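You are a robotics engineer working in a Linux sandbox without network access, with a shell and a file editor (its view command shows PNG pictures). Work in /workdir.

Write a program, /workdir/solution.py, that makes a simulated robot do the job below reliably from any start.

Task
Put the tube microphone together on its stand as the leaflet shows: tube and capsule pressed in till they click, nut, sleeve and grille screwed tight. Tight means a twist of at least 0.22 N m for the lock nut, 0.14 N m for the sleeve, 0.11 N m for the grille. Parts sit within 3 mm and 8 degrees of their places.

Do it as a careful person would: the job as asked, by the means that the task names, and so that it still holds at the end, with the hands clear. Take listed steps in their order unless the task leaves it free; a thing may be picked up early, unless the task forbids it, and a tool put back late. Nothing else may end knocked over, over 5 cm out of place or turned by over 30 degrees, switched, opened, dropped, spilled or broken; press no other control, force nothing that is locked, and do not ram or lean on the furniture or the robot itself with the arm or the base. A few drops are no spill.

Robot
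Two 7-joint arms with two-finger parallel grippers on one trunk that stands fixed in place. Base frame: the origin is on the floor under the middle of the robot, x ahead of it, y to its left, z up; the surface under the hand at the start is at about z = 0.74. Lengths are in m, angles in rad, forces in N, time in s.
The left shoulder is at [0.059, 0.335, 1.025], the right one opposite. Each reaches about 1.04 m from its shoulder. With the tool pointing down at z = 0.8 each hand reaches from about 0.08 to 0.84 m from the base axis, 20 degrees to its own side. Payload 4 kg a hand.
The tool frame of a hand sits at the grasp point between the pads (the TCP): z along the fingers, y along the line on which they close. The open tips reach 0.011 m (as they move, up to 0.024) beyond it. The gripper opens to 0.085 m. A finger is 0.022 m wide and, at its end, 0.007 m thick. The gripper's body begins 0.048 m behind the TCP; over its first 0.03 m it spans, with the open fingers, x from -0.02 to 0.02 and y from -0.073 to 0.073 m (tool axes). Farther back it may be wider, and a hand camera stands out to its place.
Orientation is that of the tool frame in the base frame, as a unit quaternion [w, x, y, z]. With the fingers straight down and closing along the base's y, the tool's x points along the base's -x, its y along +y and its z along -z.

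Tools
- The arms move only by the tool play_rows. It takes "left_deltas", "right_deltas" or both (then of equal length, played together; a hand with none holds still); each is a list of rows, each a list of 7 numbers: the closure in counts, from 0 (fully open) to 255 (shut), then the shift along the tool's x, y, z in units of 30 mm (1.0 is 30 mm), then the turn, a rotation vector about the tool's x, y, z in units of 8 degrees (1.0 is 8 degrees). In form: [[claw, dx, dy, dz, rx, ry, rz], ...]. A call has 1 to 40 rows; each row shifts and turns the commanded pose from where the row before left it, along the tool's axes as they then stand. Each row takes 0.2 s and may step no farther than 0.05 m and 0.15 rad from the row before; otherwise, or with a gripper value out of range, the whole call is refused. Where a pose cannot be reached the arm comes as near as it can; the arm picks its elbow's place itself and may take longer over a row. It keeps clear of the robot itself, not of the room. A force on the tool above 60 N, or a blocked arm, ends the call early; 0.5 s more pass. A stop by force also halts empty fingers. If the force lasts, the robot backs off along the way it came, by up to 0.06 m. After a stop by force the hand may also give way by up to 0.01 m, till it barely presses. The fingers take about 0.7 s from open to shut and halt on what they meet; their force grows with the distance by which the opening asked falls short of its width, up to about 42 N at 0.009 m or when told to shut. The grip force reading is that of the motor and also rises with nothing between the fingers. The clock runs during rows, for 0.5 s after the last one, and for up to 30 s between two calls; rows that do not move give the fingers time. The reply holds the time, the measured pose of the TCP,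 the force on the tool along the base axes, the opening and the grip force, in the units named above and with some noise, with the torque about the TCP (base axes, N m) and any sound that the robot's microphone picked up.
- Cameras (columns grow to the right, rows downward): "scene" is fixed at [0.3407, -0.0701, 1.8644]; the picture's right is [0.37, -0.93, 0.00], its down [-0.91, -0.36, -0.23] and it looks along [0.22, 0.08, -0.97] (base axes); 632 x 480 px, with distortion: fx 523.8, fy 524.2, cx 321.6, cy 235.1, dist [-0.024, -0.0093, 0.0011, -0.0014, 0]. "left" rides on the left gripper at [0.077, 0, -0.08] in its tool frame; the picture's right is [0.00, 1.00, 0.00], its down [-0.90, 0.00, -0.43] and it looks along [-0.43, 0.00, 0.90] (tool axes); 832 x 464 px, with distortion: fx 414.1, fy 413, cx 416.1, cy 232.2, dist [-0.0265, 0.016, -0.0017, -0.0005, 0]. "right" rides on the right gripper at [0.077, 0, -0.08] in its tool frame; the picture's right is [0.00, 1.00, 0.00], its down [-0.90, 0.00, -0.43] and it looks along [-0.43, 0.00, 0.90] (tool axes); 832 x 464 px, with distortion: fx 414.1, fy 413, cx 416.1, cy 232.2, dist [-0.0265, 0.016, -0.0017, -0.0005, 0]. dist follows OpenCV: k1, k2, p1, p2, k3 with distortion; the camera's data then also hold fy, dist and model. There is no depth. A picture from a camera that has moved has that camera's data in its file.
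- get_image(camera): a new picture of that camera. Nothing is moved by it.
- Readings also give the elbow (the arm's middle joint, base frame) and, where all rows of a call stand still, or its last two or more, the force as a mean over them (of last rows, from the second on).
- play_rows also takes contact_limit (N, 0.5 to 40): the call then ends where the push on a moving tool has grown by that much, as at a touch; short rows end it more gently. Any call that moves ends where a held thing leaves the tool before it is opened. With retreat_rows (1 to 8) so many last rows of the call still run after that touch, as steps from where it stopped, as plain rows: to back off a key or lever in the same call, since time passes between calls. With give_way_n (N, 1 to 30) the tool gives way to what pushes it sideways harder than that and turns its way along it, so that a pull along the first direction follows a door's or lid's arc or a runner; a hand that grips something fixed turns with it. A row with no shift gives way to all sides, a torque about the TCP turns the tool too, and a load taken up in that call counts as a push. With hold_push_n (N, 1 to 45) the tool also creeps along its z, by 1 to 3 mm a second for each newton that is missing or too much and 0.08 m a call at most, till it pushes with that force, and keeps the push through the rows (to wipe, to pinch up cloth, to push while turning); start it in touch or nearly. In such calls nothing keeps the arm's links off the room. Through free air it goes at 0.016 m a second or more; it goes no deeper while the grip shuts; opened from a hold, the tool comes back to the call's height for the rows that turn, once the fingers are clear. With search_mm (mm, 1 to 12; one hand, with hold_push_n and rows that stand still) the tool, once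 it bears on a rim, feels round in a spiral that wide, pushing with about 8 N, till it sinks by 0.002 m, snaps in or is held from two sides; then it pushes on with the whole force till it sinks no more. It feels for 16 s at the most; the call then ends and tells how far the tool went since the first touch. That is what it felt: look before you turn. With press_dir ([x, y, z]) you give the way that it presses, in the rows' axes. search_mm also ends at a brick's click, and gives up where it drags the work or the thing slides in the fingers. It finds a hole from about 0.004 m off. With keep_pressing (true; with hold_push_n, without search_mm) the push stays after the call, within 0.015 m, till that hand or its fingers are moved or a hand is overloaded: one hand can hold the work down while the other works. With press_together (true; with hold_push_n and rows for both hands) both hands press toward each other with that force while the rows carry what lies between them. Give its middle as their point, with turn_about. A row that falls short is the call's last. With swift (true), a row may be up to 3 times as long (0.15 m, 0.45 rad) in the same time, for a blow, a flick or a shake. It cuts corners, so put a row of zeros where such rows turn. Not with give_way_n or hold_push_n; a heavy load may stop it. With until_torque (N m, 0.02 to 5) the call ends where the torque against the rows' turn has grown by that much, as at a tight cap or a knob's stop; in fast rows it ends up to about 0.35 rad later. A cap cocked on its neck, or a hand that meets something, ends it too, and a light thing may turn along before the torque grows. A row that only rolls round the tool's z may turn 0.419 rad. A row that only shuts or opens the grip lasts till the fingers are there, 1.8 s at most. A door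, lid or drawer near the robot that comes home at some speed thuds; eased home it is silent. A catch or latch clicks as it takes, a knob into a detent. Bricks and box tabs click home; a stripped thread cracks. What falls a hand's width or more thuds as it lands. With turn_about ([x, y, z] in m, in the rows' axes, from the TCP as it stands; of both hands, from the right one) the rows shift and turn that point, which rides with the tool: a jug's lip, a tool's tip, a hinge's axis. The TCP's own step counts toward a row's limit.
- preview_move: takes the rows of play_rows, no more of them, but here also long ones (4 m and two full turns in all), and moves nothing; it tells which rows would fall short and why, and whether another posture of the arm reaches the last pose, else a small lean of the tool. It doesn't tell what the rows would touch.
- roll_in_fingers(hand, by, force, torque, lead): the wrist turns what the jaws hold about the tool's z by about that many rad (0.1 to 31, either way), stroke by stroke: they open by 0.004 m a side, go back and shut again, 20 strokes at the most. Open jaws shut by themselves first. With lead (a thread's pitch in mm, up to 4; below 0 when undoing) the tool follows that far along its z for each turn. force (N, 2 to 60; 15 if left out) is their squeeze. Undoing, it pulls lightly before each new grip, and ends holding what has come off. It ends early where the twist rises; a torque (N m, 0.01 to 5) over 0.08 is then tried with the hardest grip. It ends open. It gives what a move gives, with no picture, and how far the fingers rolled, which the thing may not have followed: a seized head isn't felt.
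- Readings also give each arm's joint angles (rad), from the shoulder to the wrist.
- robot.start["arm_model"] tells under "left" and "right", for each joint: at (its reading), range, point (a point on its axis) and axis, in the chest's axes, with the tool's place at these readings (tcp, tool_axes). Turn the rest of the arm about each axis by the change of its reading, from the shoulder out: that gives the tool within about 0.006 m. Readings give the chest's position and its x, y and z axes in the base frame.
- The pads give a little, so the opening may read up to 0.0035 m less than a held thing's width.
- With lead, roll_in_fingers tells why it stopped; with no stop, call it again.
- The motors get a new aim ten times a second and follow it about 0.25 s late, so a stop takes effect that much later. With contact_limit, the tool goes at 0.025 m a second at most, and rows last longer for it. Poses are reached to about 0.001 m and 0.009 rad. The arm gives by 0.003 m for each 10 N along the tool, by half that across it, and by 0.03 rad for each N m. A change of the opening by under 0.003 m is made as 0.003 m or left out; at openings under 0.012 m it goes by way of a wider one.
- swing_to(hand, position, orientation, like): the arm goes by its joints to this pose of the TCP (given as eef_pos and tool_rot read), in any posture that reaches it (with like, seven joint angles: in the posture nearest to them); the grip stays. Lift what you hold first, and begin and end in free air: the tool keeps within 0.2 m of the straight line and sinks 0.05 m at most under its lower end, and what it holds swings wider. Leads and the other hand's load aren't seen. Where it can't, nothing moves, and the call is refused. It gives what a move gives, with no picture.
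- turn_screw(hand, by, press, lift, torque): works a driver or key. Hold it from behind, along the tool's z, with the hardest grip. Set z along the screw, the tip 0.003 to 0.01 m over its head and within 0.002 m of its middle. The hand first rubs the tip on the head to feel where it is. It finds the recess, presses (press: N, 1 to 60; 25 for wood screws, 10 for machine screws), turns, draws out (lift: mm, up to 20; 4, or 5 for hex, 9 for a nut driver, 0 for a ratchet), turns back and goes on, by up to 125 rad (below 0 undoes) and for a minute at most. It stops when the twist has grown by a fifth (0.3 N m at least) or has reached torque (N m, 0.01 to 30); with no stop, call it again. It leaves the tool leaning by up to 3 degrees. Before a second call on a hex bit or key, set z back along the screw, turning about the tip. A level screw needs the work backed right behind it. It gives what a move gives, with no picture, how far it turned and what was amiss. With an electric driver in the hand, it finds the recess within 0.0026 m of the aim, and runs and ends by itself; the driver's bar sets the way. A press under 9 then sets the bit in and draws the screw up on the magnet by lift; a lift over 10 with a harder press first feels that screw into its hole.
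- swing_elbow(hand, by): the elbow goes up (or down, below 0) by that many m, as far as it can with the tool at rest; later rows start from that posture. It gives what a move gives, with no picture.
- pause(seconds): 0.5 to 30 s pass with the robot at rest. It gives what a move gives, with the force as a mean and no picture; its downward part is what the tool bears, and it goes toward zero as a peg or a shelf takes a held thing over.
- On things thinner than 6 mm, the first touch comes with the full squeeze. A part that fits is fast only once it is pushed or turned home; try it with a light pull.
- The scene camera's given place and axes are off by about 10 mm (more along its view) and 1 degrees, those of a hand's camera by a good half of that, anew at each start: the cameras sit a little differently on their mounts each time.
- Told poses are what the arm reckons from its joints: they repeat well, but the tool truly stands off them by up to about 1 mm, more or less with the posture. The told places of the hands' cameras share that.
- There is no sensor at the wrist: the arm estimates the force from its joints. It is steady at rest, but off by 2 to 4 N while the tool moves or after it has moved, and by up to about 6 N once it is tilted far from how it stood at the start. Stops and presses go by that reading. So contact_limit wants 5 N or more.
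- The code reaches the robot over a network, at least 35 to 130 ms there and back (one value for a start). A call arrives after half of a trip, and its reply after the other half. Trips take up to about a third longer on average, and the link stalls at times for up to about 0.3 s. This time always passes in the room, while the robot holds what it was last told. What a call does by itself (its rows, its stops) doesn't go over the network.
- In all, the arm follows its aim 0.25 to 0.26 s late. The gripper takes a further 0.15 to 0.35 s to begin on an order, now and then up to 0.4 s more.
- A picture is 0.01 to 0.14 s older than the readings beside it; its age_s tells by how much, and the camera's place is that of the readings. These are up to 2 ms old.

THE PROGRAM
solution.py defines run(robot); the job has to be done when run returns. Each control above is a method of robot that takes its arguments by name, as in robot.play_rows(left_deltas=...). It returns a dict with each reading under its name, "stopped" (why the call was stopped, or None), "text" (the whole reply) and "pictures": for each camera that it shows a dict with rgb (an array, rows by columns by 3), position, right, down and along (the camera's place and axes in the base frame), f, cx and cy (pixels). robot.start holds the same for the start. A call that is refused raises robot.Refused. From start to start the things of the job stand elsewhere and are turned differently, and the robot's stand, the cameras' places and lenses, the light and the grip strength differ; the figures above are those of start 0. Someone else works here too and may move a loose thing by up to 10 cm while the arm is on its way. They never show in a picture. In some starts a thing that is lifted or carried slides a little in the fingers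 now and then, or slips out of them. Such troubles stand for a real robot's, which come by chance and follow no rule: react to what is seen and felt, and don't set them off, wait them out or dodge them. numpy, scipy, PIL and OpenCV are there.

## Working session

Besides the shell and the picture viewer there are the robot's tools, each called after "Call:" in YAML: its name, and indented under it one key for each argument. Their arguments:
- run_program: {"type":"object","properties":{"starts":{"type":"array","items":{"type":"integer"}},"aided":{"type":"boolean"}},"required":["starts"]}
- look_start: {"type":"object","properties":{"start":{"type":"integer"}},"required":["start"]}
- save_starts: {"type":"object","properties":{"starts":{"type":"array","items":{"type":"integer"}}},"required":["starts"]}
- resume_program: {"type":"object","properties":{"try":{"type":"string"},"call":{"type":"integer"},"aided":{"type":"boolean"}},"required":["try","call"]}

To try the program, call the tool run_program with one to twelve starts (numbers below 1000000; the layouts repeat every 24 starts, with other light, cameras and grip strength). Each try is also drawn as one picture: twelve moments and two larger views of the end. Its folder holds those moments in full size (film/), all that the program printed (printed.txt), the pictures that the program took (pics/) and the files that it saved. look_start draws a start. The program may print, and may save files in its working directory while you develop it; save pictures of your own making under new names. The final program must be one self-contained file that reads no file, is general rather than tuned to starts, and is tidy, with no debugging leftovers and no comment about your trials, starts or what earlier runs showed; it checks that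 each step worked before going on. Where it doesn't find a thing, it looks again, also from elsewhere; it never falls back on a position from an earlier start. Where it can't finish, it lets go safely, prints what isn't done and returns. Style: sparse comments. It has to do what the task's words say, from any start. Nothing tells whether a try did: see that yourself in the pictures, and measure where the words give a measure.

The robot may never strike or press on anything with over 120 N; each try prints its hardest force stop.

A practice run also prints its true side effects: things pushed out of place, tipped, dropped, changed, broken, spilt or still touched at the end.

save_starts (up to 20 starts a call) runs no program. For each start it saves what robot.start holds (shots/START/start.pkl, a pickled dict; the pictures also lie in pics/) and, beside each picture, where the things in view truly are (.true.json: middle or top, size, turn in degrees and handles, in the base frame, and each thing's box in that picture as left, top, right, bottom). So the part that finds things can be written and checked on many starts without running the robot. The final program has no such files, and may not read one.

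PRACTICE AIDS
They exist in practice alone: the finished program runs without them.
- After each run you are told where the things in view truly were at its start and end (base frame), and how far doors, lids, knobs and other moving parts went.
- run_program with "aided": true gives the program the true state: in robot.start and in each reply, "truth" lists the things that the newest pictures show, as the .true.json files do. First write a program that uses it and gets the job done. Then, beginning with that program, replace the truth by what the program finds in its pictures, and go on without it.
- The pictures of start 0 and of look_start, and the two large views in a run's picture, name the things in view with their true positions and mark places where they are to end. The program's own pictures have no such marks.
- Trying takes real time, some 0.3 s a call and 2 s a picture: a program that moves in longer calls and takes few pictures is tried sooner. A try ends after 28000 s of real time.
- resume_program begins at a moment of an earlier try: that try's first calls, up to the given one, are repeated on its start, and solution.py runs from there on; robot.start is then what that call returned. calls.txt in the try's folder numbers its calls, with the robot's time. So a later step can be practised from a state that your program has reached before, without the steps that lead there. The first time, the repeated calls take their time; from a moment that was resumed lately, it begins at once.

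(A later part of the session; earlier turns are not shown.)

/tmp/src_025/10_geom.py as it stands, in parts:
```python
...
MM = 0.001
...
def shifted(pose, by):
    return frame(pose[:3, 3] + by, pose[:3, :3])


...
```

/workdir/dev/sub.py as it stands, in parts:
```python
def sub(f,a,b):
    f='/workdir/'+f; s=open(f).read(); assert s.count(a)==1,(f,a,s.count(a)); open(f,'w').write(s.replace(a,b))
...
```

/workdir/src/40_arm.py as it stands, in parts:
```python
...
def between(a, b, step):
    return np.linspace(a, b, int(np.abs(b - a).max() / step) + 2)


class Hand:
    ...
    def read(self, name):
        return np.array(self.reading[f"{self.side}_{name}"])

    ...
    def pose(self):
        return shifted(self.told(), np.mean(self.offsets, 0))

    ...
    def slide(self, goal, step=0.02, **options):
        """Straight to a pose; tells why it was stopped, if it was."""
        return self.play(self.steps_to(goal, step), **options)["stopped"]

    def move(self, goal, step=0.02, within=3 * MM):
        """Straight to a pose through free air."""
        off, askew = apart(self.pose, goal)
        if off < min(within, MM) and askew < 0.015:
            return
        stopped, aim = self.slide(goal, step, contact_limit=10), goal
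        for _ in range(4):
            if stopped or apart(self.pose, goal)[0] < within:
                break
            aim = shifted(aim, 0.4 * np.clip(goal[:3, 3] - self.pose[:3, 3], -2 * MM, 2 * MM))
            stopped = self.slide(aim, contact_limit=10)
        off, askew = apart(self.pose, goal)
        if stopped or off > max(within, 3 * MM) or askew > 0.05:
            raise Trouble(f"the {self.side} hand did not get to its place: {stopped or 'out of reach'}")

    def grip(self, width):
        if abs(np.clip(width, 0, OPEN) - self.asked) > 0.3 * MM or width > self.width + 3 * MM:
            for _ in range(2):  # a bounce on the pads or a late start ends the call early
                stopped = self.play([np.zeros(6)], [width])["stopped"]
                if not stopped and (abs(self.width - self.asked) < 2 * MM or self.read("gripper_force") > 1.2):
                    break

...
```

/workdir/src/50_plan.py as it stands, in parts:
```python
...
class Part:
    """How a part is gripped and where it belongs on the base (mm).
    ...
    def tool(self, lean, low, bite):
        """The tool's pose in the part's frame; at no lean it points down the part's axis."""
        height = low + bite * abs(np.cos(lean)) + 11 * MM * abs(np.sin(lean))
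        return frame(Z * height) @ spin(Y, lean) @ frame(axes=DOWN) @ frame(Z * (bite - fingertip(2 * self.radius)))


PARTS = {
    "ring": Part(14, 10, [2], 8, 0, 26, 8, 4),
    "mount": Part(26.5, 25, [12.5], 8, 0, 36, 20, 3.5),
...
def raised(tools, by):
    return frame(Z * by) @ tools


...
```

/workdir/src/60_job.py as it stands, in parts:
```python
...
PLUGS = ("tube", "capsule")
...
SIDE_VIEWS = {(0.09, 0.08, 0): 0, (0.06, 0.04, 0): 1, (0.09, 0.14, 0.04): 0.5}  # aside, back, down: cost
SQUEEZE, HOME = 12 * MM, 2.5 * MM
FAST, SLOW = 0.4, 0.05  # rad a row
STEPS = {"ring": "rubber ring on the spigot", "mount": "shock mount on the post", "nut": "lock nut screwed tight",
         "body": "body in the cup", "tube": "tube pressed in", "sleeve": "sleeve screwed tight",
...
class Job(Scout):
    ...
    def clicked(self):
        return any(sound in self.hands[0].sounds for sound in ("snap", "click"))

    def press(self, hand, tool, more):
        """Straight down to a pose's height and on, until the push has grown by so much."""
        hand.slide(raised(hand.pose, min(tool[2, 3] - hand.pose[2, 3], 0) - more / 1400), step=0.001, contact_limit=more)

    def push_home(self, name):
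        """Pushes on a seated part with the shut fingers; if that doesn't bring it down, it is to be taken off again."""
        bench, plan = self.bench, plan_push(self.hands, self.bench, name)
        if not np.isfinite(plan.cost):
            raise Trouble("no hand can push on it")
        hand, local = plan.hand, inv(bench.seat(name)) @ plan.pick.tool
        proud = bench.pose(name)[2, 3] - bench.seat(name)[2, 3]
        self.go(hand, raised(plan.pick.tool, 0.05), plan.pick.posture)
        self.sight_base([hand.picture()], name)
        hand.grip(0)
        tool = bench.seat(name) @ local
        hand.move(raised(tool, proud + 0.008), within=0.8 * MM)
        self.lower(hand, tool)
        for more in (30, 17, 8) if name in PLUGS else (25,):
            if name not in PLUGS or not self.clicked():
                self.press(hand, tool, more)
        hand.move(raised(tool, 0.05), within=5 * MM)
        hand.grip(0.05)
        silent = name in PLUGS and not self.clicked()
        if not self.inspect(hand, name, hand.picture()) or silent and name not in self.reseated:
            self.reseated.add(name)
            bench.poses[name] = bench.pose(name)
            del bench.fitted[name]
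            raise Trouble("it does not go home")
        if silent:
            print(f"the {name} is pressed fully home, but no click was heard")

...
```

```bash
cd /workdir/dev; python3 - <<'E'
from sub import *
between('src/60_job.py','    def press(self, hand, tool, more):','    def push_home','''    def press(self, hand, tool, *forces):
        """Pushes straight down to a pose's height with each of the forces in turn until it clicks, and eases off."""
        at_rest = hand.read("wrist_force")[2]
        for force in forces:
            more = max(force - hand.read("wrist_force")[2] + at_rest, 2)
            hand.sink(max(hand.pose[2, 3] - tool[2, 3], 0) + more / STIFFNESS, min(more + 6, 40))
            if self.clicked():
                break
        hand.slide(hand.pose, step=0.006)

''')
between('src/60_job.py','        for more in (30, 17, 8)','        hand.move(raised(tool, 0.05), within=5 * MM)\n        hand.grip(0.05)','''        if name not in PLUGS:
            self.press(hand, tool, 25)
        elif not self.clicked():
            self.press(hand, tool, 30, 44, 54)
''')
sub('src/60_job.py','SQUEEZE, HOME = 12 * MM, 2.5 * MM\n','SQUEEZE, HOME = 12 * MM, 2.5 * MM\nSTIFFNESS = 1400  # N for each m by which the commanded pose lies beyond a firm stop\n')
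sub('src/40_arm.py','    def move(self, goal, step=0.02, within=3 * MM):','''    def sink(self, depth, limit):
        """Lowers the commanded pose, and keeps track of it even if the tool cannot follow."""
        self.doubt = 0
        self.slide(shifted(self.aim, np.mean(self.offsets, 0) - Z * depth), step=0.001, contact_limit=limit)

    def move(self, goal, step=0.02, within=3 * MM):''')
sub('src/50_plan.py','"ring": Part(14, 10, [2],','"ring": Part(14, 10, [2.6],')
E
cd ..; python3 dev/build.py dev/full.py; for s in 266 243 244; do dev/sum.sh 031_start$s | grep -vE "plan|tube way" | cut -c1-130 | sed -E 's/ hx=-?[0-9.]+//; s/(f[0-9.]+ )+/f.. /' | paste -sd' ' | sed -E 's/ +/ /g; s/== /\n/g'; done
```

```text
#### /workdir/runs/031_start266 hunt base [496.6 314.2 740.5] sup 0.51 col 0.96 
ring real 245s lowered ring 0.0 seated ring [-0.3 0.4 0.1] sup 0.36 col 0.94 1 False 
mount real 272s lowered mount 0.8 seated mount [0.1 0.4 0.5] sup 0.35 col 0.88 1 False 
nut real 321s lowered nut 9.8 seated nut [0. 0.1 8.7] sup 0.23 col 0.92 1 False strokes lean 0 f.. s5:0.65! s5:0.01! s5:0.3 seated nut [ 0.3 -0.2 1. ] sup 0.41 col 0.89 1 False 
body real 512s lowered body 0.5 seated body [ 0.2 -0.3 0.4] sup 0.40 col 0.96 1 False 
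tube real 540s lowered tube -2.8 
tube real 580s lowered tube 0.6 seated tube [-0.1 0. -1.1] sup 0.55 col 0.88 1 False 
sleeve real 628s lowered sleeve 3.3 seated sleeve [-0.1 0.2 3.1] sup 0.44 col 0.90 1 False strokes lean 0 f.. s18:0.35! s18:0.09! s18:0.3 seated sleeve [ 0.6 -0.4 -0. ] sup 0.42 col 0.96 1 False 
capsule real 789s lowered capsule 0.5 seated capsule [-0. -0. -0.9] sup 0.49 col 0.90 1 False 
grille real 831s lowered grille 3.5 seated grille [0.1 0.1 3.3] sup 0.49 col 0.88 1 False strokes lean 0 f.. s17:0.43! s17:0.07! s17:0.3 seated grille [ 0.3 -0.3 0.4] sup 0.46 col 0.92 1 False 
filter real 991s lowered filter 22.0 lowered filter 22.0 seated filter [0.2 0.3 0.1] sup 0.15 col 0.90 1 False RECOVER None
#### /workdir/runs/031_start243 
ring real 182s lowered ring 0.3 seated ring [ 0.1 -0. 1.2] sup 0.65 col 0.94 1 False 
mount real 210s lowered mount 0.3 seated mount [0.3 0.1 0.6] sup 0.36 col 0.90 1 False 
nut real 256s lowered nut 10.4 seated nut [0.3 0.3 7.3] sup 0.44 col 0.91 1 False strokes lean 0 f.. s5:0.66! s5:0.0! s5:0.3 seated nut [-0.1 -0.2 0.2] sup 0.29 col 0.79 1 False 
body real 449s lowered body 0.1 seated body [0.6 0.4 0.6] sup 0.44 col 0.93 1 False 
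tube real 480s lowered tube -1.7 seated tube [-0.3 -0.3 -1. ] sup 0.58 col 0.90 1 False 
sleeve real 533s lowered sleeve 3.8 seated sleeve [-0.8 0.4 3.4] sup 0.49 col 0.90 1 False strokes lean 0 f.. s18:0.49! s18:0.08! s18:0.3 seated sleeve [-0.7 -0.2 -0. ] sup 0.50 col 0.78 1 False 
capsule real 677s RECOVER the left arm was stopped: stopped (left hand): the held thing left the tool; the commanded pose is now the measured one 
capsule real 697s lowered capsule 0.8 seated capsule [-0.1 0.1 -0.9] sup 0.44 col 0.96 1 False 
grille real 754s lowered grille 2.5 seated grille [ 0.8 -0.6 3.1] sup 0.35 col 0.89 1 False strokes lean 0 f.. s17:0.43! s17:0.06! s17:0.3 seated grille [0.1 0. 0.2] sup 0.46 col 0.87 1 False 
filter real 917s lowered filter 13.8 seated filter [ 0.2 0.2 -0.9] sup 0.29 col 0.89 1 False RECOVER None
#### /workdir/runs/031_start244 
ring real 185s RECOVER the fingers did not shut on it 
ring real 197s lowered ring 1.3 seated ring [-0. -0.2 0.1] sup 0.31 col 0.96 1 False 
mount real 223s lowered mount 0.5 seated mount [0.2 0. 0.6] sup 0.33 col 0.91 1 False 
nut real 267s lowered nut 8.4 seated nut [ 0.1 -0.4 8.6] sup 0.56 col 0.95 1 False strokes lean 0 f.. s5:0.51! s5:0.1! s5:0.3 seated nut [-0.1 0. 1.2] sup 0.32 col 0.94 1 False 
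body real 453s RECOVER it could not be lifted: stopped in row 7 (left hand): the held thing left the tool; the commanded pose is now the measu 
body real 468s lowered body 20.0 lowered body 19.7 lowered body 1.1 seated body [-0.2 -0.1 5.6] sup 0.34 col 0.68 1 False seated body [ 0.7 0.1 -0.2] sup 0.44 col 0.98 2 False seated body [ 0.8 0.1 -0.2] sup 0.45 col 0.98 2 True 
tube real 555s lowered tube -0.2 seated tube [-0. 0.3 -1.5] sup 0.55 col 0.89 1 False 
sleeve real 609s lowered sleeve 2.8 seated sleeve [0.3 0.2 2.7] sup 0.49 col 0.90 1 False strokes lean 0 f.. s18:0.38! s18:0.08! s18:0.3 seated sleeve [-0.1 0.4 -0.7] sup 0.14 col 0.95 1 False 
capsule real 768s lowered capsule 0.3 seated capsule [-0.1 0. -0.7] sup 0.35 col 0.89 1 False 
grille real 816s RECOVER it could not be lifted: stopped in row 7 (right hand): the held thing left the tool; the commanded pose is now the meas 
grille real 838s lowered grille 3.7 seated grille [-0.4 -0.4 4.1] sup 0.40 col 0.95 1 False strokes lean 0 f.. s17:0.21! s17:0.2! s17:0.3 seated grille [-0.2 0.9 -1.1] sup 0.24 col 0.87 1 False 
filter real 1042s lowered filter 13.6 seated filter [ 0.3 -0.6 -0.3] sup 0.33 col 0.91 1 False RECOVER None
```

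```bash
cd /workdir; ls; ls runs | tail -20; wc -l src/*.py solution.py; cat dev/build.py; cat dev/full.py
```

```text
dev
pics
runs
shots
solution.py
src
start0
tab.py
029_start278
029_start284
030_start300
030_start301
030_start302
030_start303
030_start304
030_start305
030_start306
030_start307
030_start308
030_start309
030_start310
030_start311
031_start241
031_start243
031_start244
031_start248
031_start249
031_start266
   130 src/10_geom.py
   186 src/20_shapes.py
   251 src/30_vision.py
   169 src/35_find.py
   381 src/40_arm.py
   337 src/50_plan.py
   273 src/55_scout.py
   444 src/60_job.py
  2319 solution.py
  4490 total
import sys,glob,base64
src=''.join(open(f).read() for f in sorted(glob.glob('/workdir/src/*.py')))
if len(sys.argv)>1:
    st=[a for a in sys.argv[1:] if a.endswith('.pkl')]
    src+=f'\nSTATE={base64.b64encode(open(st[0],"rb").read()) if st else None!r}\n'+open('/workdir/dev/wrap.py').read()
    for a in sys.argv[1:]:
        if a.endswith('.py'): src+='\n'+open(a).read()
compile(src,'solution.py','exec')
open('/workdir/solution.py','w').write(src)
_run, _Job = run, Job
def run(robot):
    global Job
    job = begin(robot)
    if STATE:
        job.explore = lambda: None; work = job.work_on; done = list(job.done); job.done = []
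        job.work_on = lambda name: name in done or work(name)
    Job = lambda robot: job
    try: _run(SPY)
    except Abort: say('ABORTED')
    print(f'calls {SPY.n} real {_time.time() - T0:.0f}s')
```

```bash
cd /workdir; python3 dev/build.py dev/full.py; cat dev/wrap.py; cat dev/sum.sh
```

```text
# ================= dev harness
import pickle, base64, time as _time, os
np.set_printoptions(suppress=True, linewidth=200, precision=4)
class Spy:
    def __init__(self, robot, n=0):
        self._r = robot; self.start = robot.start; self.Refused = robot.Refused; self.n = n; self.f = open('log.txt', 'w'); self.loud = False
    def __getattr__(self, name):
        def call(**k):
            short = {a: (f'{len(b)} rows claw {b[-1][0]:.0f} sum {np.sum(b,0)[1:].round(2)}' if a.endswith('deltas') else np.round(b, 3).tolist() if isinstance(b, list) else b) for a, b in k.items() if a != 'like'}
            try: r = getattr(self._r, name)(**k)
            except self.Refused as e:
                self.f.write(f'REFUSED {name} {short} {e}\n'); self.f.flush(); raise
            self.n += 1
            h = k.get('hand') or ('left' if 'left_deltas' in k else 'right' if 'right_deltas' in k else None)
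            line = f'#{self.n} {name} ' + ' '.join(f'{b}' if a.endswith('deltas') or a in ('hand', 'camera') else f'{a}={b}' for a, b in short.items() if name != 'swing_to' or a == 'hand')
            if 'time' in r: line += f' t={r["time"]}'
            if h: line += f' pos={r[h+"_eef_pos"]} F={r[h+"_wrist_force"]} T={r[h+"_wrist_torque"]} w={r[h+"_gripper_width"]} g={r[h+"_gripper_force"]}'
            extra = [l for l in r['text'].split('\n') if l and not l.startswith(('left_', 'right_', 'time:', 'chest')) and 'joints allow' not in l] if name != 'get_image' else []
            other = {a: b for a, b in r.items() if not a.startswith(('left_', 'right_', 'chest')) and a not in ('time', 'text', 'pictures', 'taken', 'truth', 'stopped') and 'joints allow' not in a and b}
            line += f' | {extra} {list(other)}' if extra or other else ''
            self.f.write(line + '\n'); self.f.flush()
            if self.loud: print(line)
            return r
        return call
def say(*a):
    print(*a); SPY.f.write('  ' + ' '.join(map(str, a)) + '\n'); SPY.f.flush()
def show(p): return f'{(p[:3,3]/MM).round(1)} z={p[:3,2].round(3)} hx={heading(p[:3,0])/DEG:.1f}'
def overlay(tag, views, items, others=Solids(), size=480):
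    ims = []
    for v in views:
        im = (255*(np.clip(v.rgb, 0, 255)/255.)**0.6).astype(np.uint8)
        U = [v.outline(s, p, others)[1] for s, p in items]; allu = np.vstack(U)
        if len(allu) == 0: allu = np.array([[0, 0], v.size])
        c = (allu.min(0)+allu.max(0))/2; r = (allu.max(0)-allu.min(0)).max()/2*1.1+12; zoom = size/2/r; o = c-r
        im = cv2.warpAffine(im, np.array([[zoom, 0, -o[0]*zoom], [0, zoom, -o[1]*zoom]]), (size, size), flags=cv2.INTER_CUBIC)
        for u in U:
            for a in u: cv2.circle(im, tuple(int(t) for t in np.round((a-o)*zoom*16)), 10, (0, 255, 0), -1, cv2.LINE_AA, 4)
        cv2.putText(im, f'{SPY.n} {tag}', (4, 16), 0, 0.55, (255, 255, 0), 1, cv2.LINE_AA)
        ims.append(im)
    overlay.k += 1
    cv2.imwrite(f'ov_{SPY.n:03d}_{overlay.k:03d}_{tag}.jpg', ims[-1][..., ::-1])
overlay.k = 0
def note(*a): SPY.f.write('  ' + ' '.join(map(str, a)) + '\n'); SPY.f.flush()
def patch(cls, name):
    def deco(f):
        old = getattr(cls, name); setattr(cls, name, lambda self, *a, **k: f(old, self, *a, **k))
    return deco
def sg(s): return f'sup {s.support:.2f} col {s.colour:.2f}' + ('' if s.credible else ' NO')
LAST = []
_best_of = best_of
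def best_of(s): b = _best_of(s); LAST[:] = [b, list(s)]; return b
_refine = refine
SUP = []
def refine(*a, **k): r = _refine(*a, **k); SUP.append(r[1]); del SUP[:-5]; return r
_calibrate = calibrate
def calibrate(views, base):
    r = _calibrate(views, base); note('calibrate', (r[0][:3, 3] / MM).round(1), (turn_of(r[0][:3, :3]) / DEG).round(2), show(r[1]), np.round(r[2:], 2)); return r
@patch(Job, 'hunt')
def _(old, self, name, views, upset):
    s = old(self, name, views, upset); note('hunt', name, s.pose is not None and show(s.pose), sg(s)); return s
@patch(Job, 'spot')
def _(old, self, name, view, *a, **k):
    p = self.bench.poses[name]; ok = old(self, name, view, *a, **k); s = LAST[0]
    if name == 'filter' and self.in_holder(): note('spot filter in holder', ok, round(SUP[-1], 2)); overlay('spot_filter', [view], [(SHAPES[name], self.bench.poses[name])], self.bench.screens(name)); return ok
    note('spot', name, show(s.pose), 'moved', ((s.pose[:3, 3] - p[:3, 3]) / MM).round(1), round(apart(s.pose, p)[1] / DEG, 1), sg(s), [round(float(x.support), 2) for x in LAST[1]])
    overlay('spot_' + name, [view], [(self.bench.shape(name), s.pose)], self.bench.screens(name)); return ok
@patch(Job, 'fit_held')
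def _(old, self, hand, view, doubt):
    h = old(self, hand, view, doubt); d = inv(hand.held) @ h
    note('held', hand.cargo, 'slid', ((h[:3, 3] - hand.held[:3, 3]) / MM).round(1), 'turned', (turn_of(h[:3, :3] @ hand.held[:3, :3].T) / DEG).round(1), 'sup', np.round(SUP[-2:], 2))
    overlay('held_' + hand.cargo, [view], [(SHAPES[hand.cargo], view.tool @ h)], self.bench.screens()); return h
@patch(Job, 'sight_base')
def _(old, self, views, name):
    B = self.bench; p = B.poses['base']; b = BEARERS.get(name); ok = old(self, views, name); q = B.poses['base']
    note('base', 'moved', ((q[:3, 3] - p[:3, 3]) / MM).round(1), round(wrapped(heading(q[:3, 0]) - heading(p[:3, 0])) / DEG, 2), 'sup', np.round(SUP[-3 if b and ok else -2:], 2), (B.fitted[b][:3, 3] / MM).round(1) if b else '', '' if ok else 'GONE')
    overlay('base', views[-1:], [(B.shape('base'), q)], B.screens('base')); return ok
@patch(Job, 'sight_seated')
def _(old, self, name, views, askew):
    s = old(self, name, views, askew); note('seated', name, show(inv(self.bench.seat(name)) @ s.pose), sg(s), len(views), askew)
    overlay('seated_' + name, views[-1:], [(SHAPES[name], s.pose)], self.bench.screens(name)); return s
@patch(Job, 'choose')
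def _(old, self, name, e):
    t = _time.time(); p = old(self, name, e); note('plan', name, round(p.cost, 1), p.hand.side, p.grasp.key, 'direct' if p.place else 'SHIFT', f'open {p.pick.opening / MM:.0f} {_time.time() - t:.0f}s'); return p
@patch(Job, 'lower')
def _(old, self, hand, tool, *a):
    r = old(self, hand, tool, *a); note('lowered', hand.cargo, round(r / MM, 1)); return r
@patch(Job, 'stroke')
def _(old, self, plan, *a):
    r = old(self, plan, *a); note('stroke', plan.grasp.key, np.round(a[1:], 2), '->', round(r[0], 2), int(r[1])); return r
@patch(Job, 'recover')
def _(old, self):
    e = sys.exc_info()[1]; note('RECOVER', e)
    if e is not None:
        k = len(self.done); TROUBLES[k] += 1
        if TROUBLES[k] > MAXT or _time.time() - T0 > 7000: raise Abort()
    return old(self)
class Abort(BaseException): pass
TROUBLES = collections.Counter(); MAXT = 3
@patch(Job, 'assemble')
def _(old, self):
    try: return old(self)
    except Exception:
        import traceback; say(traceback.format_exc()[-1500:]); raise
@patch(Job, 'work_on')
def _(old, self, name):
    checkpoint(self, name); note('==', name, f'real {_time.time() - T0:.0f}s'); return old(self, name)
@patch(Job, 'place')
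def _(old, self, hand): return old(self, hand)
import sys; T0 = _time.time()
def checkpoint(job, tag, **more):
    job.hands[0].call('pause', seconds=0.5)
    keep = lambda d: {k: v for k, v in d.items() if k not in ('robot', 'other', 'reading', 'hands', 'bench', 'chain', 'grasp', 'unexplored', 'explore', 'work_on')}
    pickle.dump(dict(job=keep(vars(job)), bench=vars(job.bench), hands=[keep(vars(h)) for h in job.hands], chains=[vars(h.chain) for h in job.hands], n=SPY.n, more=more), open(f'state_{SPY.n:03d}_{tag}.pkl', 'wb'))
def restore(robot):
    global SPY
    s = pickle.loads(base64.b64decode(STATE)); SPY = Spy(robot, s['n'])
    job = Job.__new__(Job); vars(job).update(s['job']); job.bench = Bench(); job.unexplored = Solids(); vars(job.bench).update(s['bench']); job.hands = []
    for d, c in zip(s['hands'], s['chains']):
        h = Hand.__new__(Hand); vars(h).update(d); h.robot = SPY; h.reading = robot.start; h.grasp = None; 'aim' in d or h.lose_aim(); h.chain = Chain.__new__(Chain); vars(h.chain).update(c); job.hands.append(h)
    job.hands[0].other, job.hands[1].other = job.hands[::-1]
    job.more = s['more']; vars(job).setdefault('wound', 0); vars(job).setdefault('reseated', set())
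    return job
def begin(robot):
    global SPY
    if STATE: return restore(robot)
    SPY = Spy(robot); return Job(SPY)
def truth(job, *names, cam='scene'):
    r = SPY.get_image(camera=cam)
    say('TRUTH', *[f"{t['name']} {t['centre']} yaw {t['yaw']} tilt {t['tilt']} ft {t.get('foot_top_z')};" for t in (r.get('truth') or {} if isinstance(r.get('truth'), list) else (r.get('truth') or {}).get('things', [])) if any(n in t['name'] for n in names)])
def inbase(job, hand): return show(inv(job.bench.poses['base']) @ hand.pose @ hand.held)
_twr = tube_way_round
def tube_way_round(p, v):
    q = _twr(p, v); note('tube way', 'kept' if dot(q[:3, 2], p[:3, 2]) > 0 else 'FLIPPED', show(q)); return q
#!/bin/bash
for d in /workdir/runs/$1*; do echo "#### $d"; grep -E "^  (==|RECOVER|stroke|seated|lowered|plan|tube way|hunt base|ABORT|Trace)" $d/log.txt | python3 -c "
import sys,re
out=[];st=[]
for l in sys.stdin:
    l=l.strip()
    if l.startswith('stroke'):
        m=re.match(r'stroke (\S+) \[\s*(\S+)\s+(\S+)\s+(\S+)\s+(\S+)\s*\] -> (\S+) (\S+)',l)
        st.append((m[1],('f' if float(m[3])>0.1 else 's'+m[4].rstrip('.')+':')+m[6]+('!' if m[7] in('1','True') else '')));continue
    if st: print('   strokes lean',st[0][0],' '.join(s[1] for s in st)); st=[]
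    l=re.sub(r'z=\[[^]]*\] ','',l); l=re.sub(r' +',' ',l)
    print(('' if l.startswith('==') else '   ')+l[:170])
"; done
```

Call:
run_program:
  starts: [272,250,251,253,255,257]

```text
start 272: the program ran to its end; ended at 1037 s after 347 calls; force stops 0; side effects: none; picture: runs/032_start272/film.png
truly, at the start (base frame, m): stand base middle [0.525, 0.227, 0.768], turned 90.0 degrees; rubber ring middle [0.738, 0.437, 0.745], turned -31.0 degrees; shock mount middle [0.704, 0.307, 0.751], turned 12.0 degrees; microphone body middle [0.683, 0.171, 0.763], turned 122.0 degrees; pop filter middle [0.79, -0.153, 0.851], turned -86.0 degrees; lock nut middle [0.679, 0.467, 0.749], turned -72.0 degrees; vacuum tube middle [0.503, -0.086, 0.75], turned -117.0 degrees; sleeve middle [0.625, 0.056, 0.763], turned 79.0 degrees; capsule middle [0.527, 0.039, 0.752], turned -178.0 degrees; grille middle [0.68, -0.051, 0.763], turned -42.0 degrees; parts holder middle [0.72, -0.157, 0.752], turned -86.0 degrees
truly, at the end (base frame, m): stand base middle [0.526, 0.227, 0.768], turned 90.0 degrees; shock mount middle [0.523, 0.226, 0.787], turned 89.0 degrees; microphone body middle [0.54, 0.226, 0.803], turned 101.0 degrees; pop filter middle [0.6, 0.226, 0.865], turned -89.0 degrees; lock nut middle [0.474, 0.227, 0.797], turned -45.0 degrees; sleeve middle [0.54, 0.226, 0.861], turned -121.0 degrees; grille middle [0.54, 0.226, 0.925], turned -89.0 degrees
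The microphone is assembled.
calls 346 real 1035s

start 250: the program ran to its end; ended at 997 s after 335 calls; force stops 0; side effects: none; picture: runs/032_start250/film.png
truly, at the start (base frame, m): stand base middle [0.647, 0.102, 0.768], turned -92.0 degrees; rubber ring middle [0.487, 0.388, 0.745], turned -2.0 degrees; shock mount middle [0.43, 0.043, 0.751], turned -108.0 degrees; microphone body middle [0.659, 0.449, 0.763], turned -85.0 degrees; pop filter middle [0.664, -0.189, 0.851], turned -91.0 degrees; lock nut middle [0.641, 0.308, 0.749], turned -84.0 degrees; vacuum tube middle [0.597, -0.278, 0.75], turned 79.0 degrees; sleeve middle [0.686, -0.06, 0.763], turned 82.0 degrees; capsule middle [0.594, -0.074, 0.752], turned -41.0 degrees; grille middle [0.46, -0.1, 0.763], turned 175.0 degrees; parts holder middle [0.594, -0.187, 0.752], turned -91.0 degrees
truly, at the end (base frame, m): stand base middle [0.648, 0.101, 0.768], turned -92.0 degrees; shock mount middle [0.651, 0.101, 0.787], turned -92.0 degrees; microphone body middle [0.636, 0.102, 0.803], turned -174.0 degrees; pop filter middle [0.575, 0.105, 0.865], turned -92.0 degrees; lock nut middle [0.7, 0.1, 0.797], turned 13.0 degrees; sleeve middle [0.636, 0.102, 0.861], turned 126.0 degrees; grille middle [0.636, 0.102, 0.925], turned 72.0 degrees
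The microphone is assembled.
calls 335 real 973s

start 251: the program ran to its end; ended at 1013 s after 351 calls; force stops 0; side effects: none; picture: runs/032_start251/film.png
truly, at the start (base frame, m): stand base middle [0.614, 0.109, 0.768], turned -92.0 degrees; rubber ring middle [0.763, 0.346, 0.745], turned 19.0 degrees; shock mount middle [0.646, 0.281, 0.751], turned -96.0 degrees; microphone body middle [0.463, 0.404, 0.763], turned -78.0 degrees; pop filter middle [0.669, -0.179, 0.851], turned -67.0 degrees; lock nut middle [0.55, 0.406, 0.749], turned 157.0 degrees; vacuum tube middle [0.471, 0.03, 0.75], turned 139.0 degrees; sleeve middle [0.729, -0.077, 0.763], turned 109.0 degrees; capsule middle [0.486, -0.239, 0.752], turned 48.0 degrees; grille middle [0.611, -0.044, 0.763], turned 42.0 degrees; parts holder middle [0.604, -0.206, 0.752], turned -67.0 degrees
truly, at the end (base frame, m): stand base middle [0.615, 0.109, 0.768], turned -92.0 degrees; shock mount middle [0.618, 0.109, 0.787], turned -92.0 degrees; microphone body middle [0.603, 0.11, 0.803], turned -144.0 degrees; pop filter middle [0.666, -0.185, 0.851], turned -68.0 degrees; lock nut middle [0.667, 0.107, 0.797], turned -106.0 degrees; sleeve middle [0.603, 0.11, 0.861], turned -130.0 degrees; capsule middle [0.603, 0.11, 0.912], turned -98.0 degrees; grille middle [0.637, -0.02, 0.769], turned 39.0 degrees; parts holder middle [0.599, -0.213, 0.752], turned -68.0 degrees; microphone leaflet middle [0.884, 0.095, 0.873], turned -90.0 degrees
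grille: it could not be lifted: stopped in row 5 (left hand): the held thing left the tool; the commanded pose is now the measured one; trying again
grille: it is not where it was; trying again
grille: it is not where it was; trying again
grille: it is not where it was; trying again
ABORTED
calls 350 real 973s

start 253: the program ran to its end; ended at 1200 s after 434 calls; force stops 0; side effects: none; picture: runs/032_start253/film.png
truly, at the start (base frame, m): stand base middle [0.685, 0.095, 0.768], turned -90.0 degrees; rubber ring middle [0.665, 0.276, 0.745], turned 35.0 degrees; shock mount middle [0.672, 0.437, 0.751], turned -171.0 degrees; microphone body middle [0.505, 0.341, 0.763], turned 93.0 degrees; pop filter middle [0.775, -0.25, 0.851], turned -114.0 degrees; lock nut middle [0.753, 0.229, 0.749], turned 79.0 degrees; vacuum tube middle [0.551, -0.022, 0.75], turned 113.0 degrees; sleeve middle [0.676, -0.093, 0.763], turned -129.0 degrees; capsule middle [0.54, -0.177, 0.752], turned -32.0 degrees; grille middle [0.557, 0.23, 0.763], turned 150.0 degrees
truly, at the end (base frame, m): stand base middle [0.686, 0.095, 0.768], turned -90.0 degrees; shock mount middle [0.689, 0.094, 0.787], turned -90.0 degrees; microphone body middle [0.673, 0.095, 0.803], turned 43.0 degrees; pop filter middle [0.613, 0.095, 0.865], turned -90.0 degrees; lock nut middle [0.738, 0.095, 0.797], turned 78.0 degrees; sleeve middle [0.673, 0.095, 0.861], turned 151.0 degrees; grille middle [0.673, 0.095, 0.925], turned -120.0 degrees
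ring: the fingers did not shut on it; trying again
ring: the left arm was stopped: stopped (left hand): the held thing left the tool; the commanded pose is now the measured one; trying again
filter: it is not on its seat; trying again
The microphone is assembled.
calls 434 real 1156s

start 255: the program ran to its end; ended at 988 s after 335 calls; force stops 0; side effects: none; picture: runs/032_start255/film.png
truly, at the start (base frame, m): stand base middle [0.639, 0.243, 0.768], turned -97.0 degrees; rubber ring middle [0.491, 0.268, 0.745], turned 63.0 degrees; shock mount middle [0.458, 0.467, 0.751], turned -35.0 degrees; microphone body middle [0.783, 0.535, 0.763], turned -159.0 degrees; pop filter middle [0.775, -0.096, 0.851], turned -99.0 degrees; lock nut middle [0.696, 0.423, 0.749], turned -112.0 degrees; vacuum tube middle [0.635, 0.055, 0.75], turned 84.0 degrees; sleeve middle [0.441, 0.195, 0.763], turned 24.0 degrees; capsule middle [0.559, -0.014, 0.752], turned 5.0 degrees; grille middle [0.524, 0.085, 0.763], turned -104.0 degrees; parts holder middle [0.706, -0.085, 0.752], turned -99.0 degrees
truly, at the end (base frame, m): stand base middle [0.639, 0.243, 0.768], turned -97.0 degrees; shock mount middle [0.642, 0.243, 0.787], turned -97.0 degrees; microphone body middle [0.627, 0.245, 0.803], turned 119.0 degrees; pop filter middle [0.567, 0.252, 0.865], turned -97.0 degrees; lock nut middle [0.691, 0.237, 0.797], turned -31.0 degrees; sleeve middle [0.627, 0.245, 0.861], turned -134.0 degrees; grille middle [0.627, 0.245, 0.925], turned 75.0 degrees
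The microphone is assembled.
calls 335 real 976s

start 257: the program ran to its end; ended at 1337 s after 495 calls; force stops 0; side effects: none; picture: runs/032_start257/film.png
truly, at the start (base frame, m): stand base middle [0.467, 0.146, 0.768], turned 148.0 degrees; rubber ring middle [0.631, -0.035, 0.745], turned 156.0 degrees; shock mount middle [0.725, 0.267, 0.751], turned -104.0 degrees; microphone body middle [0.785, 0.462, 0.763], turned -136.0 degrees; pop filter middle [0.731, -0.119, 0.851], turned -92.0 degrees; lock nut middle [0.55, 0.31, 0.749], turned 177.0 degrees; vacuum tube middle [0.643, 0.103, 0.75], turned 6.0 degrees; sleeve middle [0.724, 0.111, 0.763], turned 8.0 degrees; capsule middle [0.543, -0.037, 0.752], turned 19.0 degrees; grille middle [0.411, -0.128, 0.763], turned -157.0 degrees; parts holder middle [0.662, -0.116, 0.752], turned -92.0 degrees
truly, at the end (base frame, m): stand base middle [0.468, 0.146, 0.768], turned 148.0 degrees; shock mount middle [0.467, 0.143, 0.787], turned 148.0 degrees; microphone body middle [0.475, 0.157, 0.803], turned 135.0 degrees; pop filter middle [0.731, -0.119, 0.851], turned -92.0 degrees; lock nut middle [0.44, 0.102, 0.797], turned 78.0 degrees; sleeve middle [0.475, 0.157, 0.861], turned 86.0 degrees; capsule middle [0.475, 0.157, 0.912], turned -78.0 degrees; grille middle [0.629, 0.277, 0.768], turned -150.0 degrees; microphone leaflet middle [0.934, 0.095, 0.873], turned -90.0 degrees; parts holder middle [0.662, -0.116, 0.752], turned -92.0 degrees
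nut: it is not where it was; trying again
tube: it is not where it was; trying again
grille: the left arm was stopped: stopped (left hand): the held thing left the tool; the commanded pose is now the measured one; trying again
grille: it does not go onto its seat; trying again
grille: it does not go onto its seat; trying again
grille: it is not where it was; trying again
ABORTED
calls 493 real 1364s
```

```bash
cd /workdir; dev/sum.sh 032 | grep -vE "plan|tube way" | cut -c1-130 | sed -E 's/ hx=-?[0-9.]+//; s/(f[0-9.]+ )+/f.. /' | paste -sd' ' | sed -E 's/ +/ /g; s/== /\n/g'
```

```text
#### /workdir/runs/032_start250 
ring real 199s lowered ring 0.3 seated ring [-0. -0.2 1.1] sup 0.45 col 0.94 1 False 
mount real 227s lowered mount 0.8 seated mount [ 0.2 -0.1 0.5] sup 0.25 col 0.95 1 False 
nut real 264s lowered nut 7.6 seated nut [0.1 0.2 6.4] sup 0.38 col 0.76 1 False strokes lean 0 f.. s5:0.73! s5:0.05! s5:0.3 seated nut [0.1 0.2 0.9] sup 0.27 col 0.76 1 False 
body real 454s lowered body 0.8 seated body [0.4 0.4 0.6] sup 0.46 col 0.92 1 False 
tube real 482s lowered tube 0.7 seated tube [-0.1 -0.1 -0.7] sup 0.65 col 0.96 1 False 
sleeve real 544s lowered sleeve 3.3 seated sleeve [ 0.2 -0.8 3.1] sup 0.56 col 0.89 1 False strokes lean 0 f.. s18:0.62! s18:0.12! s18:0.3 seated sleeve [0. 0.5 0.3] sup 0.49 col 0.91 1 False 
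capsule real 729s lowered capsule 0.8 seated capsule [-0. 0. -0.1] sup 0.39 col 0.94 1 False 
grille real 766s lowered grille 4.4 seated grille [-0.8 0.1 3.4] sup 0.48 col 0.92 1 False strokes lean 0 f.. s17:0.63! s17:0.07! s17:0.3 seated grille [-0.2 0.6 0.2] sup 0.53 col 0.86 1 False 
filter real 917s lowered filter 14.3 seated filter [-0.1 -0.2 -0. ] sup 0.31 col 0.90 1 False RECOVER None #### /workdir/runs/032_start251 
ring real 210s lowered ring 0.2 seated ring [-0.2 0.1 0.1] sup 0.41 col 0.96 1 False 
mount real 236s lowered mount 1.0 seated mount [0.1 0. 0.7] sup 0.36 col 0.96 1 False 
nut real 276s lowered nut 7.5 seated nut [ 0.4 -0.1 8.2] sup 0.44 col 0.83 1 False strokes lean 0 f.. s5:0.67! s5:0.0! s5:0.3 seated nut [-0.1 0. 1.4] sup 0.28 col 0.81 1 False 
body real 475s lowered body 1.0 seated body [ 0.2 -0.5 1.3] sup 0.48 col 0.95 1 False 
tube real 504s lowered tube 0.2 seated tube [ 0.1 -0.1 -0.7] sup 0.74 col 0.86 1 False 
sleeve real 563s lowered sleeve 6.0 lowered sleeve 6.4 seated sleeve [ 0.1 -0.1 1.2] sup 0.27 col 0.85 1 False strokes lean 0 f.. s18:0.66! s18:0.08! s18:0.3 seated sleeve [ 0.4 0.8 -0.2] sup 0.46 col 0.93 1 False 
capsule real 756s lowered capsule 0.4 seated capsule [-0. -0.1 -0.1] sup 0.51 col 0.92 1 False lowered None -1.4 seated capsule [ 0.2 -0.3 0.2] sup 0.59 col 0.96 1 False 
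grille real 828s RECOVER it could not be lifted: stopped in row 5 (left hand): the held thing left the tool; the commanded pose is now the measu 
grille real 841s RECOVER it is not where it was 
grille real 874s RECOVER it is not where it was 
grille real 904s RECOVER it is not where it was ABORTED #### /workdir/runs/032_start253 
ring real 196s RECOVER the fingers did not shut on it 
ring real 208s RECOVER the left arm was stopped: stopped (left hand): the held thing left the tool; the commanded pose is now the measured one 
ring real 221s lowered ring 6.9 lowered ring 4.9 seated ring [-0. -0.2 0.8] sup 0.46 col 0.96 1 False 
mount real 283s lowered mount 0.8 seated mount [-0.1 0. 0. ] sup 0.33 col 0.94 1 False 
nut real 326s lowered nut 8.5 seated nut [-0.1 0.4 7.3] sup 0.41 col 0.02 NO 1 False seated nut [0.1 0.1 8.1] sup 0.44 col 0.84 2 False seated nut [0.2 0.1 8.1] sup 0.44 col 0.84 2 True strokes lean 16 f.. f1. seated nut [ 0. -0.2 1.2] sup 0.43 col 0.95 1 False 
body real 574s lowered body 0.7 seated body [0.7 0.2 1.1] sup 0.45 col 0.95 1 False 
tube real 606s lowered tube -2.0 seated tube [-0.4 -0.3 -1.5] sup 0.50 col 0.89 1 False 
sleeve real 663s lowered sleeve 4.6 seated sleeve [-1. 0.2 4.1] sup 0.45 col 0.87 1 False strokes lean 0 f.. s18:0.39! s18:0.02! s18:0.3 seated sleeve [-0.6 0.2 0.2] sup 0.46 col 0.76 1 False 
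capsule real 830s lowered capsule 1.0 seated capsule [-0.3 -0.2 0.1] sup 0.48 col 0.89 1 False 
grille real 874s lowered grille 3.9 seated grille [ 0. -0.1 3.9] sup 0.53 col 0.75 1 False strokes lean 0 f.. s17:0.54! s17:0.02! s17:0.3 seated grille [-0.1 -0.1 -0. ] sup 0.55 col 0.88 1 False 
filter real 1037s lowered filter 20.3 lowered filter 19.8 seated filter [0.2 0.4 8.4] sup 0.12 col 0.83 1 False seated filter [0.1 0.1 6.5] sup 0.09 col 0.85 2 False seated filter [-1.6 3.3 9.5] sup 0.22 col 0.94 2 True RECOVER it is not on its seat 
filter real 1105s lowered filter 16.0 seated filter [ 0.3 -0.2 1.3] sup 0.48 col 0.87 1 False RECOVER None #### /workdir/runs/032_start255 
ring real 219s lowered ring 0.5 seated ring [ 0.2 -0.3 1. ] sup 0.32 col 0.95 1 False 
mount real 245s lowered mount 1.5 seated mount [ 0. -0.5 1.2] sup 0.26 col 0.97 1 False 
nut real 279s lowered nut 10.5 seated nut [ 0.3 -0.1 8.6] sup 0.46 col 0.87 1 False strokes lean 0 f.. s5:0.33! s5:0.39! s5:0.3 seated nut [ 0.2 -0.1 1.1] sup 0.24 col 0.80 1 False 
body real 478s lowered body 0.8 seated body [0.3 0.2 0.6] sup 0.44 col 0.94 1 False 
tube real 510s lowered tube -0.5 seated tube [ 0.6 -0.3 -1.1] sup 0.65 col 0.93 1 False 
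sleeve real 564s lowered sleeve 3.8 seated sleeve [-0.3 0.1 3.3] sup 0.54 col 0.90 1 False strokes lean 0 f.. s18:0.33! s18:0.03! s18:0.3 seated sleeve [-0. 0.5 0.7] sup 0.39 col 0.79 1 False 
capsule real 723s lowered capsule 1.1 seated capsule [0.1 0. 0.6] sup 0.38 col 0.88 1 False 
grille real 762s lowered grille 4.9 seated grille [-0.7 0.1 3.8] sup 0.48 col 0.94 1 False strokes lean 0 f.. s17:0.7! s17:0.02! s17:0.3 seated grille [0.2 0.7 0.9] sup 0.42 col 0.83 1 False 
filter real 922s lowered filter 13.9 seated filter [ 0.2 -0.2 2.1] sup 0.32 col 0.85 1 False RECOVER None #### /workdir/runs/032_start257 
ring real 213s lowered ring -0.5 seated ring [ 0.3 -0.2 1.1] sup 0.33 col 0.94 1 False 
mount real 241s lowered mount 0.4 seated mount [-0.5 0.1 0.5] sup 0.35 col 0.88 1 False 
nut real 283s RECOVER it is not where it was 
nut real 289s lowered nut 11.3 seated nut [ 0.4 -0. 9.2] sup 0.41 col 0.95 1 False strokes lean 0 f.. s5:0.69! s5:0.01! s5:0.3 seated nut [-0.4 0.2 0.1] sup 0.23 col 0.94 1 False 
body real 500s lowered body 0.3 seated body [0.2 0.2 1.1] sup 0.31 col 0.95 1 False 
tube real 531s RECOVER it is not where it was 
tube real 555s lowered tube -0.7 seated tube [-0.2 0.1 -1. ] sup 0.51 col 0.85 1 False 
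sleeve real 623s lowered sleeve 2.9 seated sleeve [0. 0.1 3.3] sup 0.39 col 0.88 1 False strokes lean 0 f.. s18:0.53! s18:0.1! s18:0.3 seated sleeve [-0.8 0.6 1. ] sup 0.38 col 0.92 1 False 
capsule real 794s lowered capsule 0.8 seated capsule [ 0.5 -0.5 1.4] sup 0.19 col 0.90 1 False lowered None -2.1 seated capsule [0.1 0.8 1.2] sup 0.44 col 0.92 1 False 
grille real 859s RECOVER the left arm was stopped: stopped (left hand): the held thing left the tool; the commanded pose is now the measured one 
grille real 881s lowered grille 27.9 lowered grille 28.0 lowered grille 34.7 lowered grille 35.0 lowered grille 34.6 lowered grille 33.9 RECOVER it does not go onto its seat lowered grille 1.7 
grille real 1188s lowered grille 23.2 lowered grille 22.9 lowered grille 34.0 lowered grille 34.2 lowered grille 33.3 lowered grille 33.3 RECOVER it does not go onto its seat lowered grille 1.3 
grille real 1356s RECOVER it is not where it was ABORTED #### /workdir/runs/032_start272 
ring real 197s lowered ring 0.5 seated ring [-0. 0.4 0.6] sup 0.54 col 0.94 1 False 
mount real 223s lowered mount 0.9 seated mount [-0.3 0.6 0.6] sup 0.44 col 0.95 1 False 
nut real 273s lowered nut 7.8 seated nut [-0.2 0.2 8.2] sup 0.40 col 0.93 1 False strokes lean 0 f.. s5:0.55! s5:0.08! s5:0.3 seated nut [-0. -0.3 0.8] sup 0.57 col 0.95 1 False 
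body real 464s lowered body 0.2 seated body [-0.1 0.2 0.7] sup 0.53 col 0.96 1 False 
tube real 495s lowered tube -0.1 seated tube [ 0.1 -0.3 -1.5] sup 0.76 col 0.92 1 False 
sleeve real 549s lowered sleeve 7.1 lowered sleeve 7.1 seated sleeve [ 0.2 -1. 2.5] sup 0.62 col 0.87 1 False strokes lean 0 f.. s18:0.5! s18:0.03! s18:0.3 seated sleeve [ 0. -0.8 0.6] sup 0.59 col 0.96 1 False 
capsule real 737s lowered capsule 1.1 seated capsule [ 0. 0. -0.3] sup 0.48 col 0.93 1 False 
grille real 778s lowered grille 3.4 seated grille [-0. -0.9 4.3] sup 0.44 col 0.92 1 False strokes lean 0 f.. s17:0.42! s17:0.13! s17:0.3 seated grille [ 0.2 -0.6 0.2] sup 0.52 col 0.89 1 False 
filter real 945s lowered filter 17.0 seated filter [-0.4 -0. 2.6] sup 0.56 col 0.90 1 False seated filter [-0.3 0.3 -1.3] sup 0.41 col 0.91 2 False seated filter [-0.2 1.1 -1. ] sup 0.41 col 0.89 2 True RECOVER None
```

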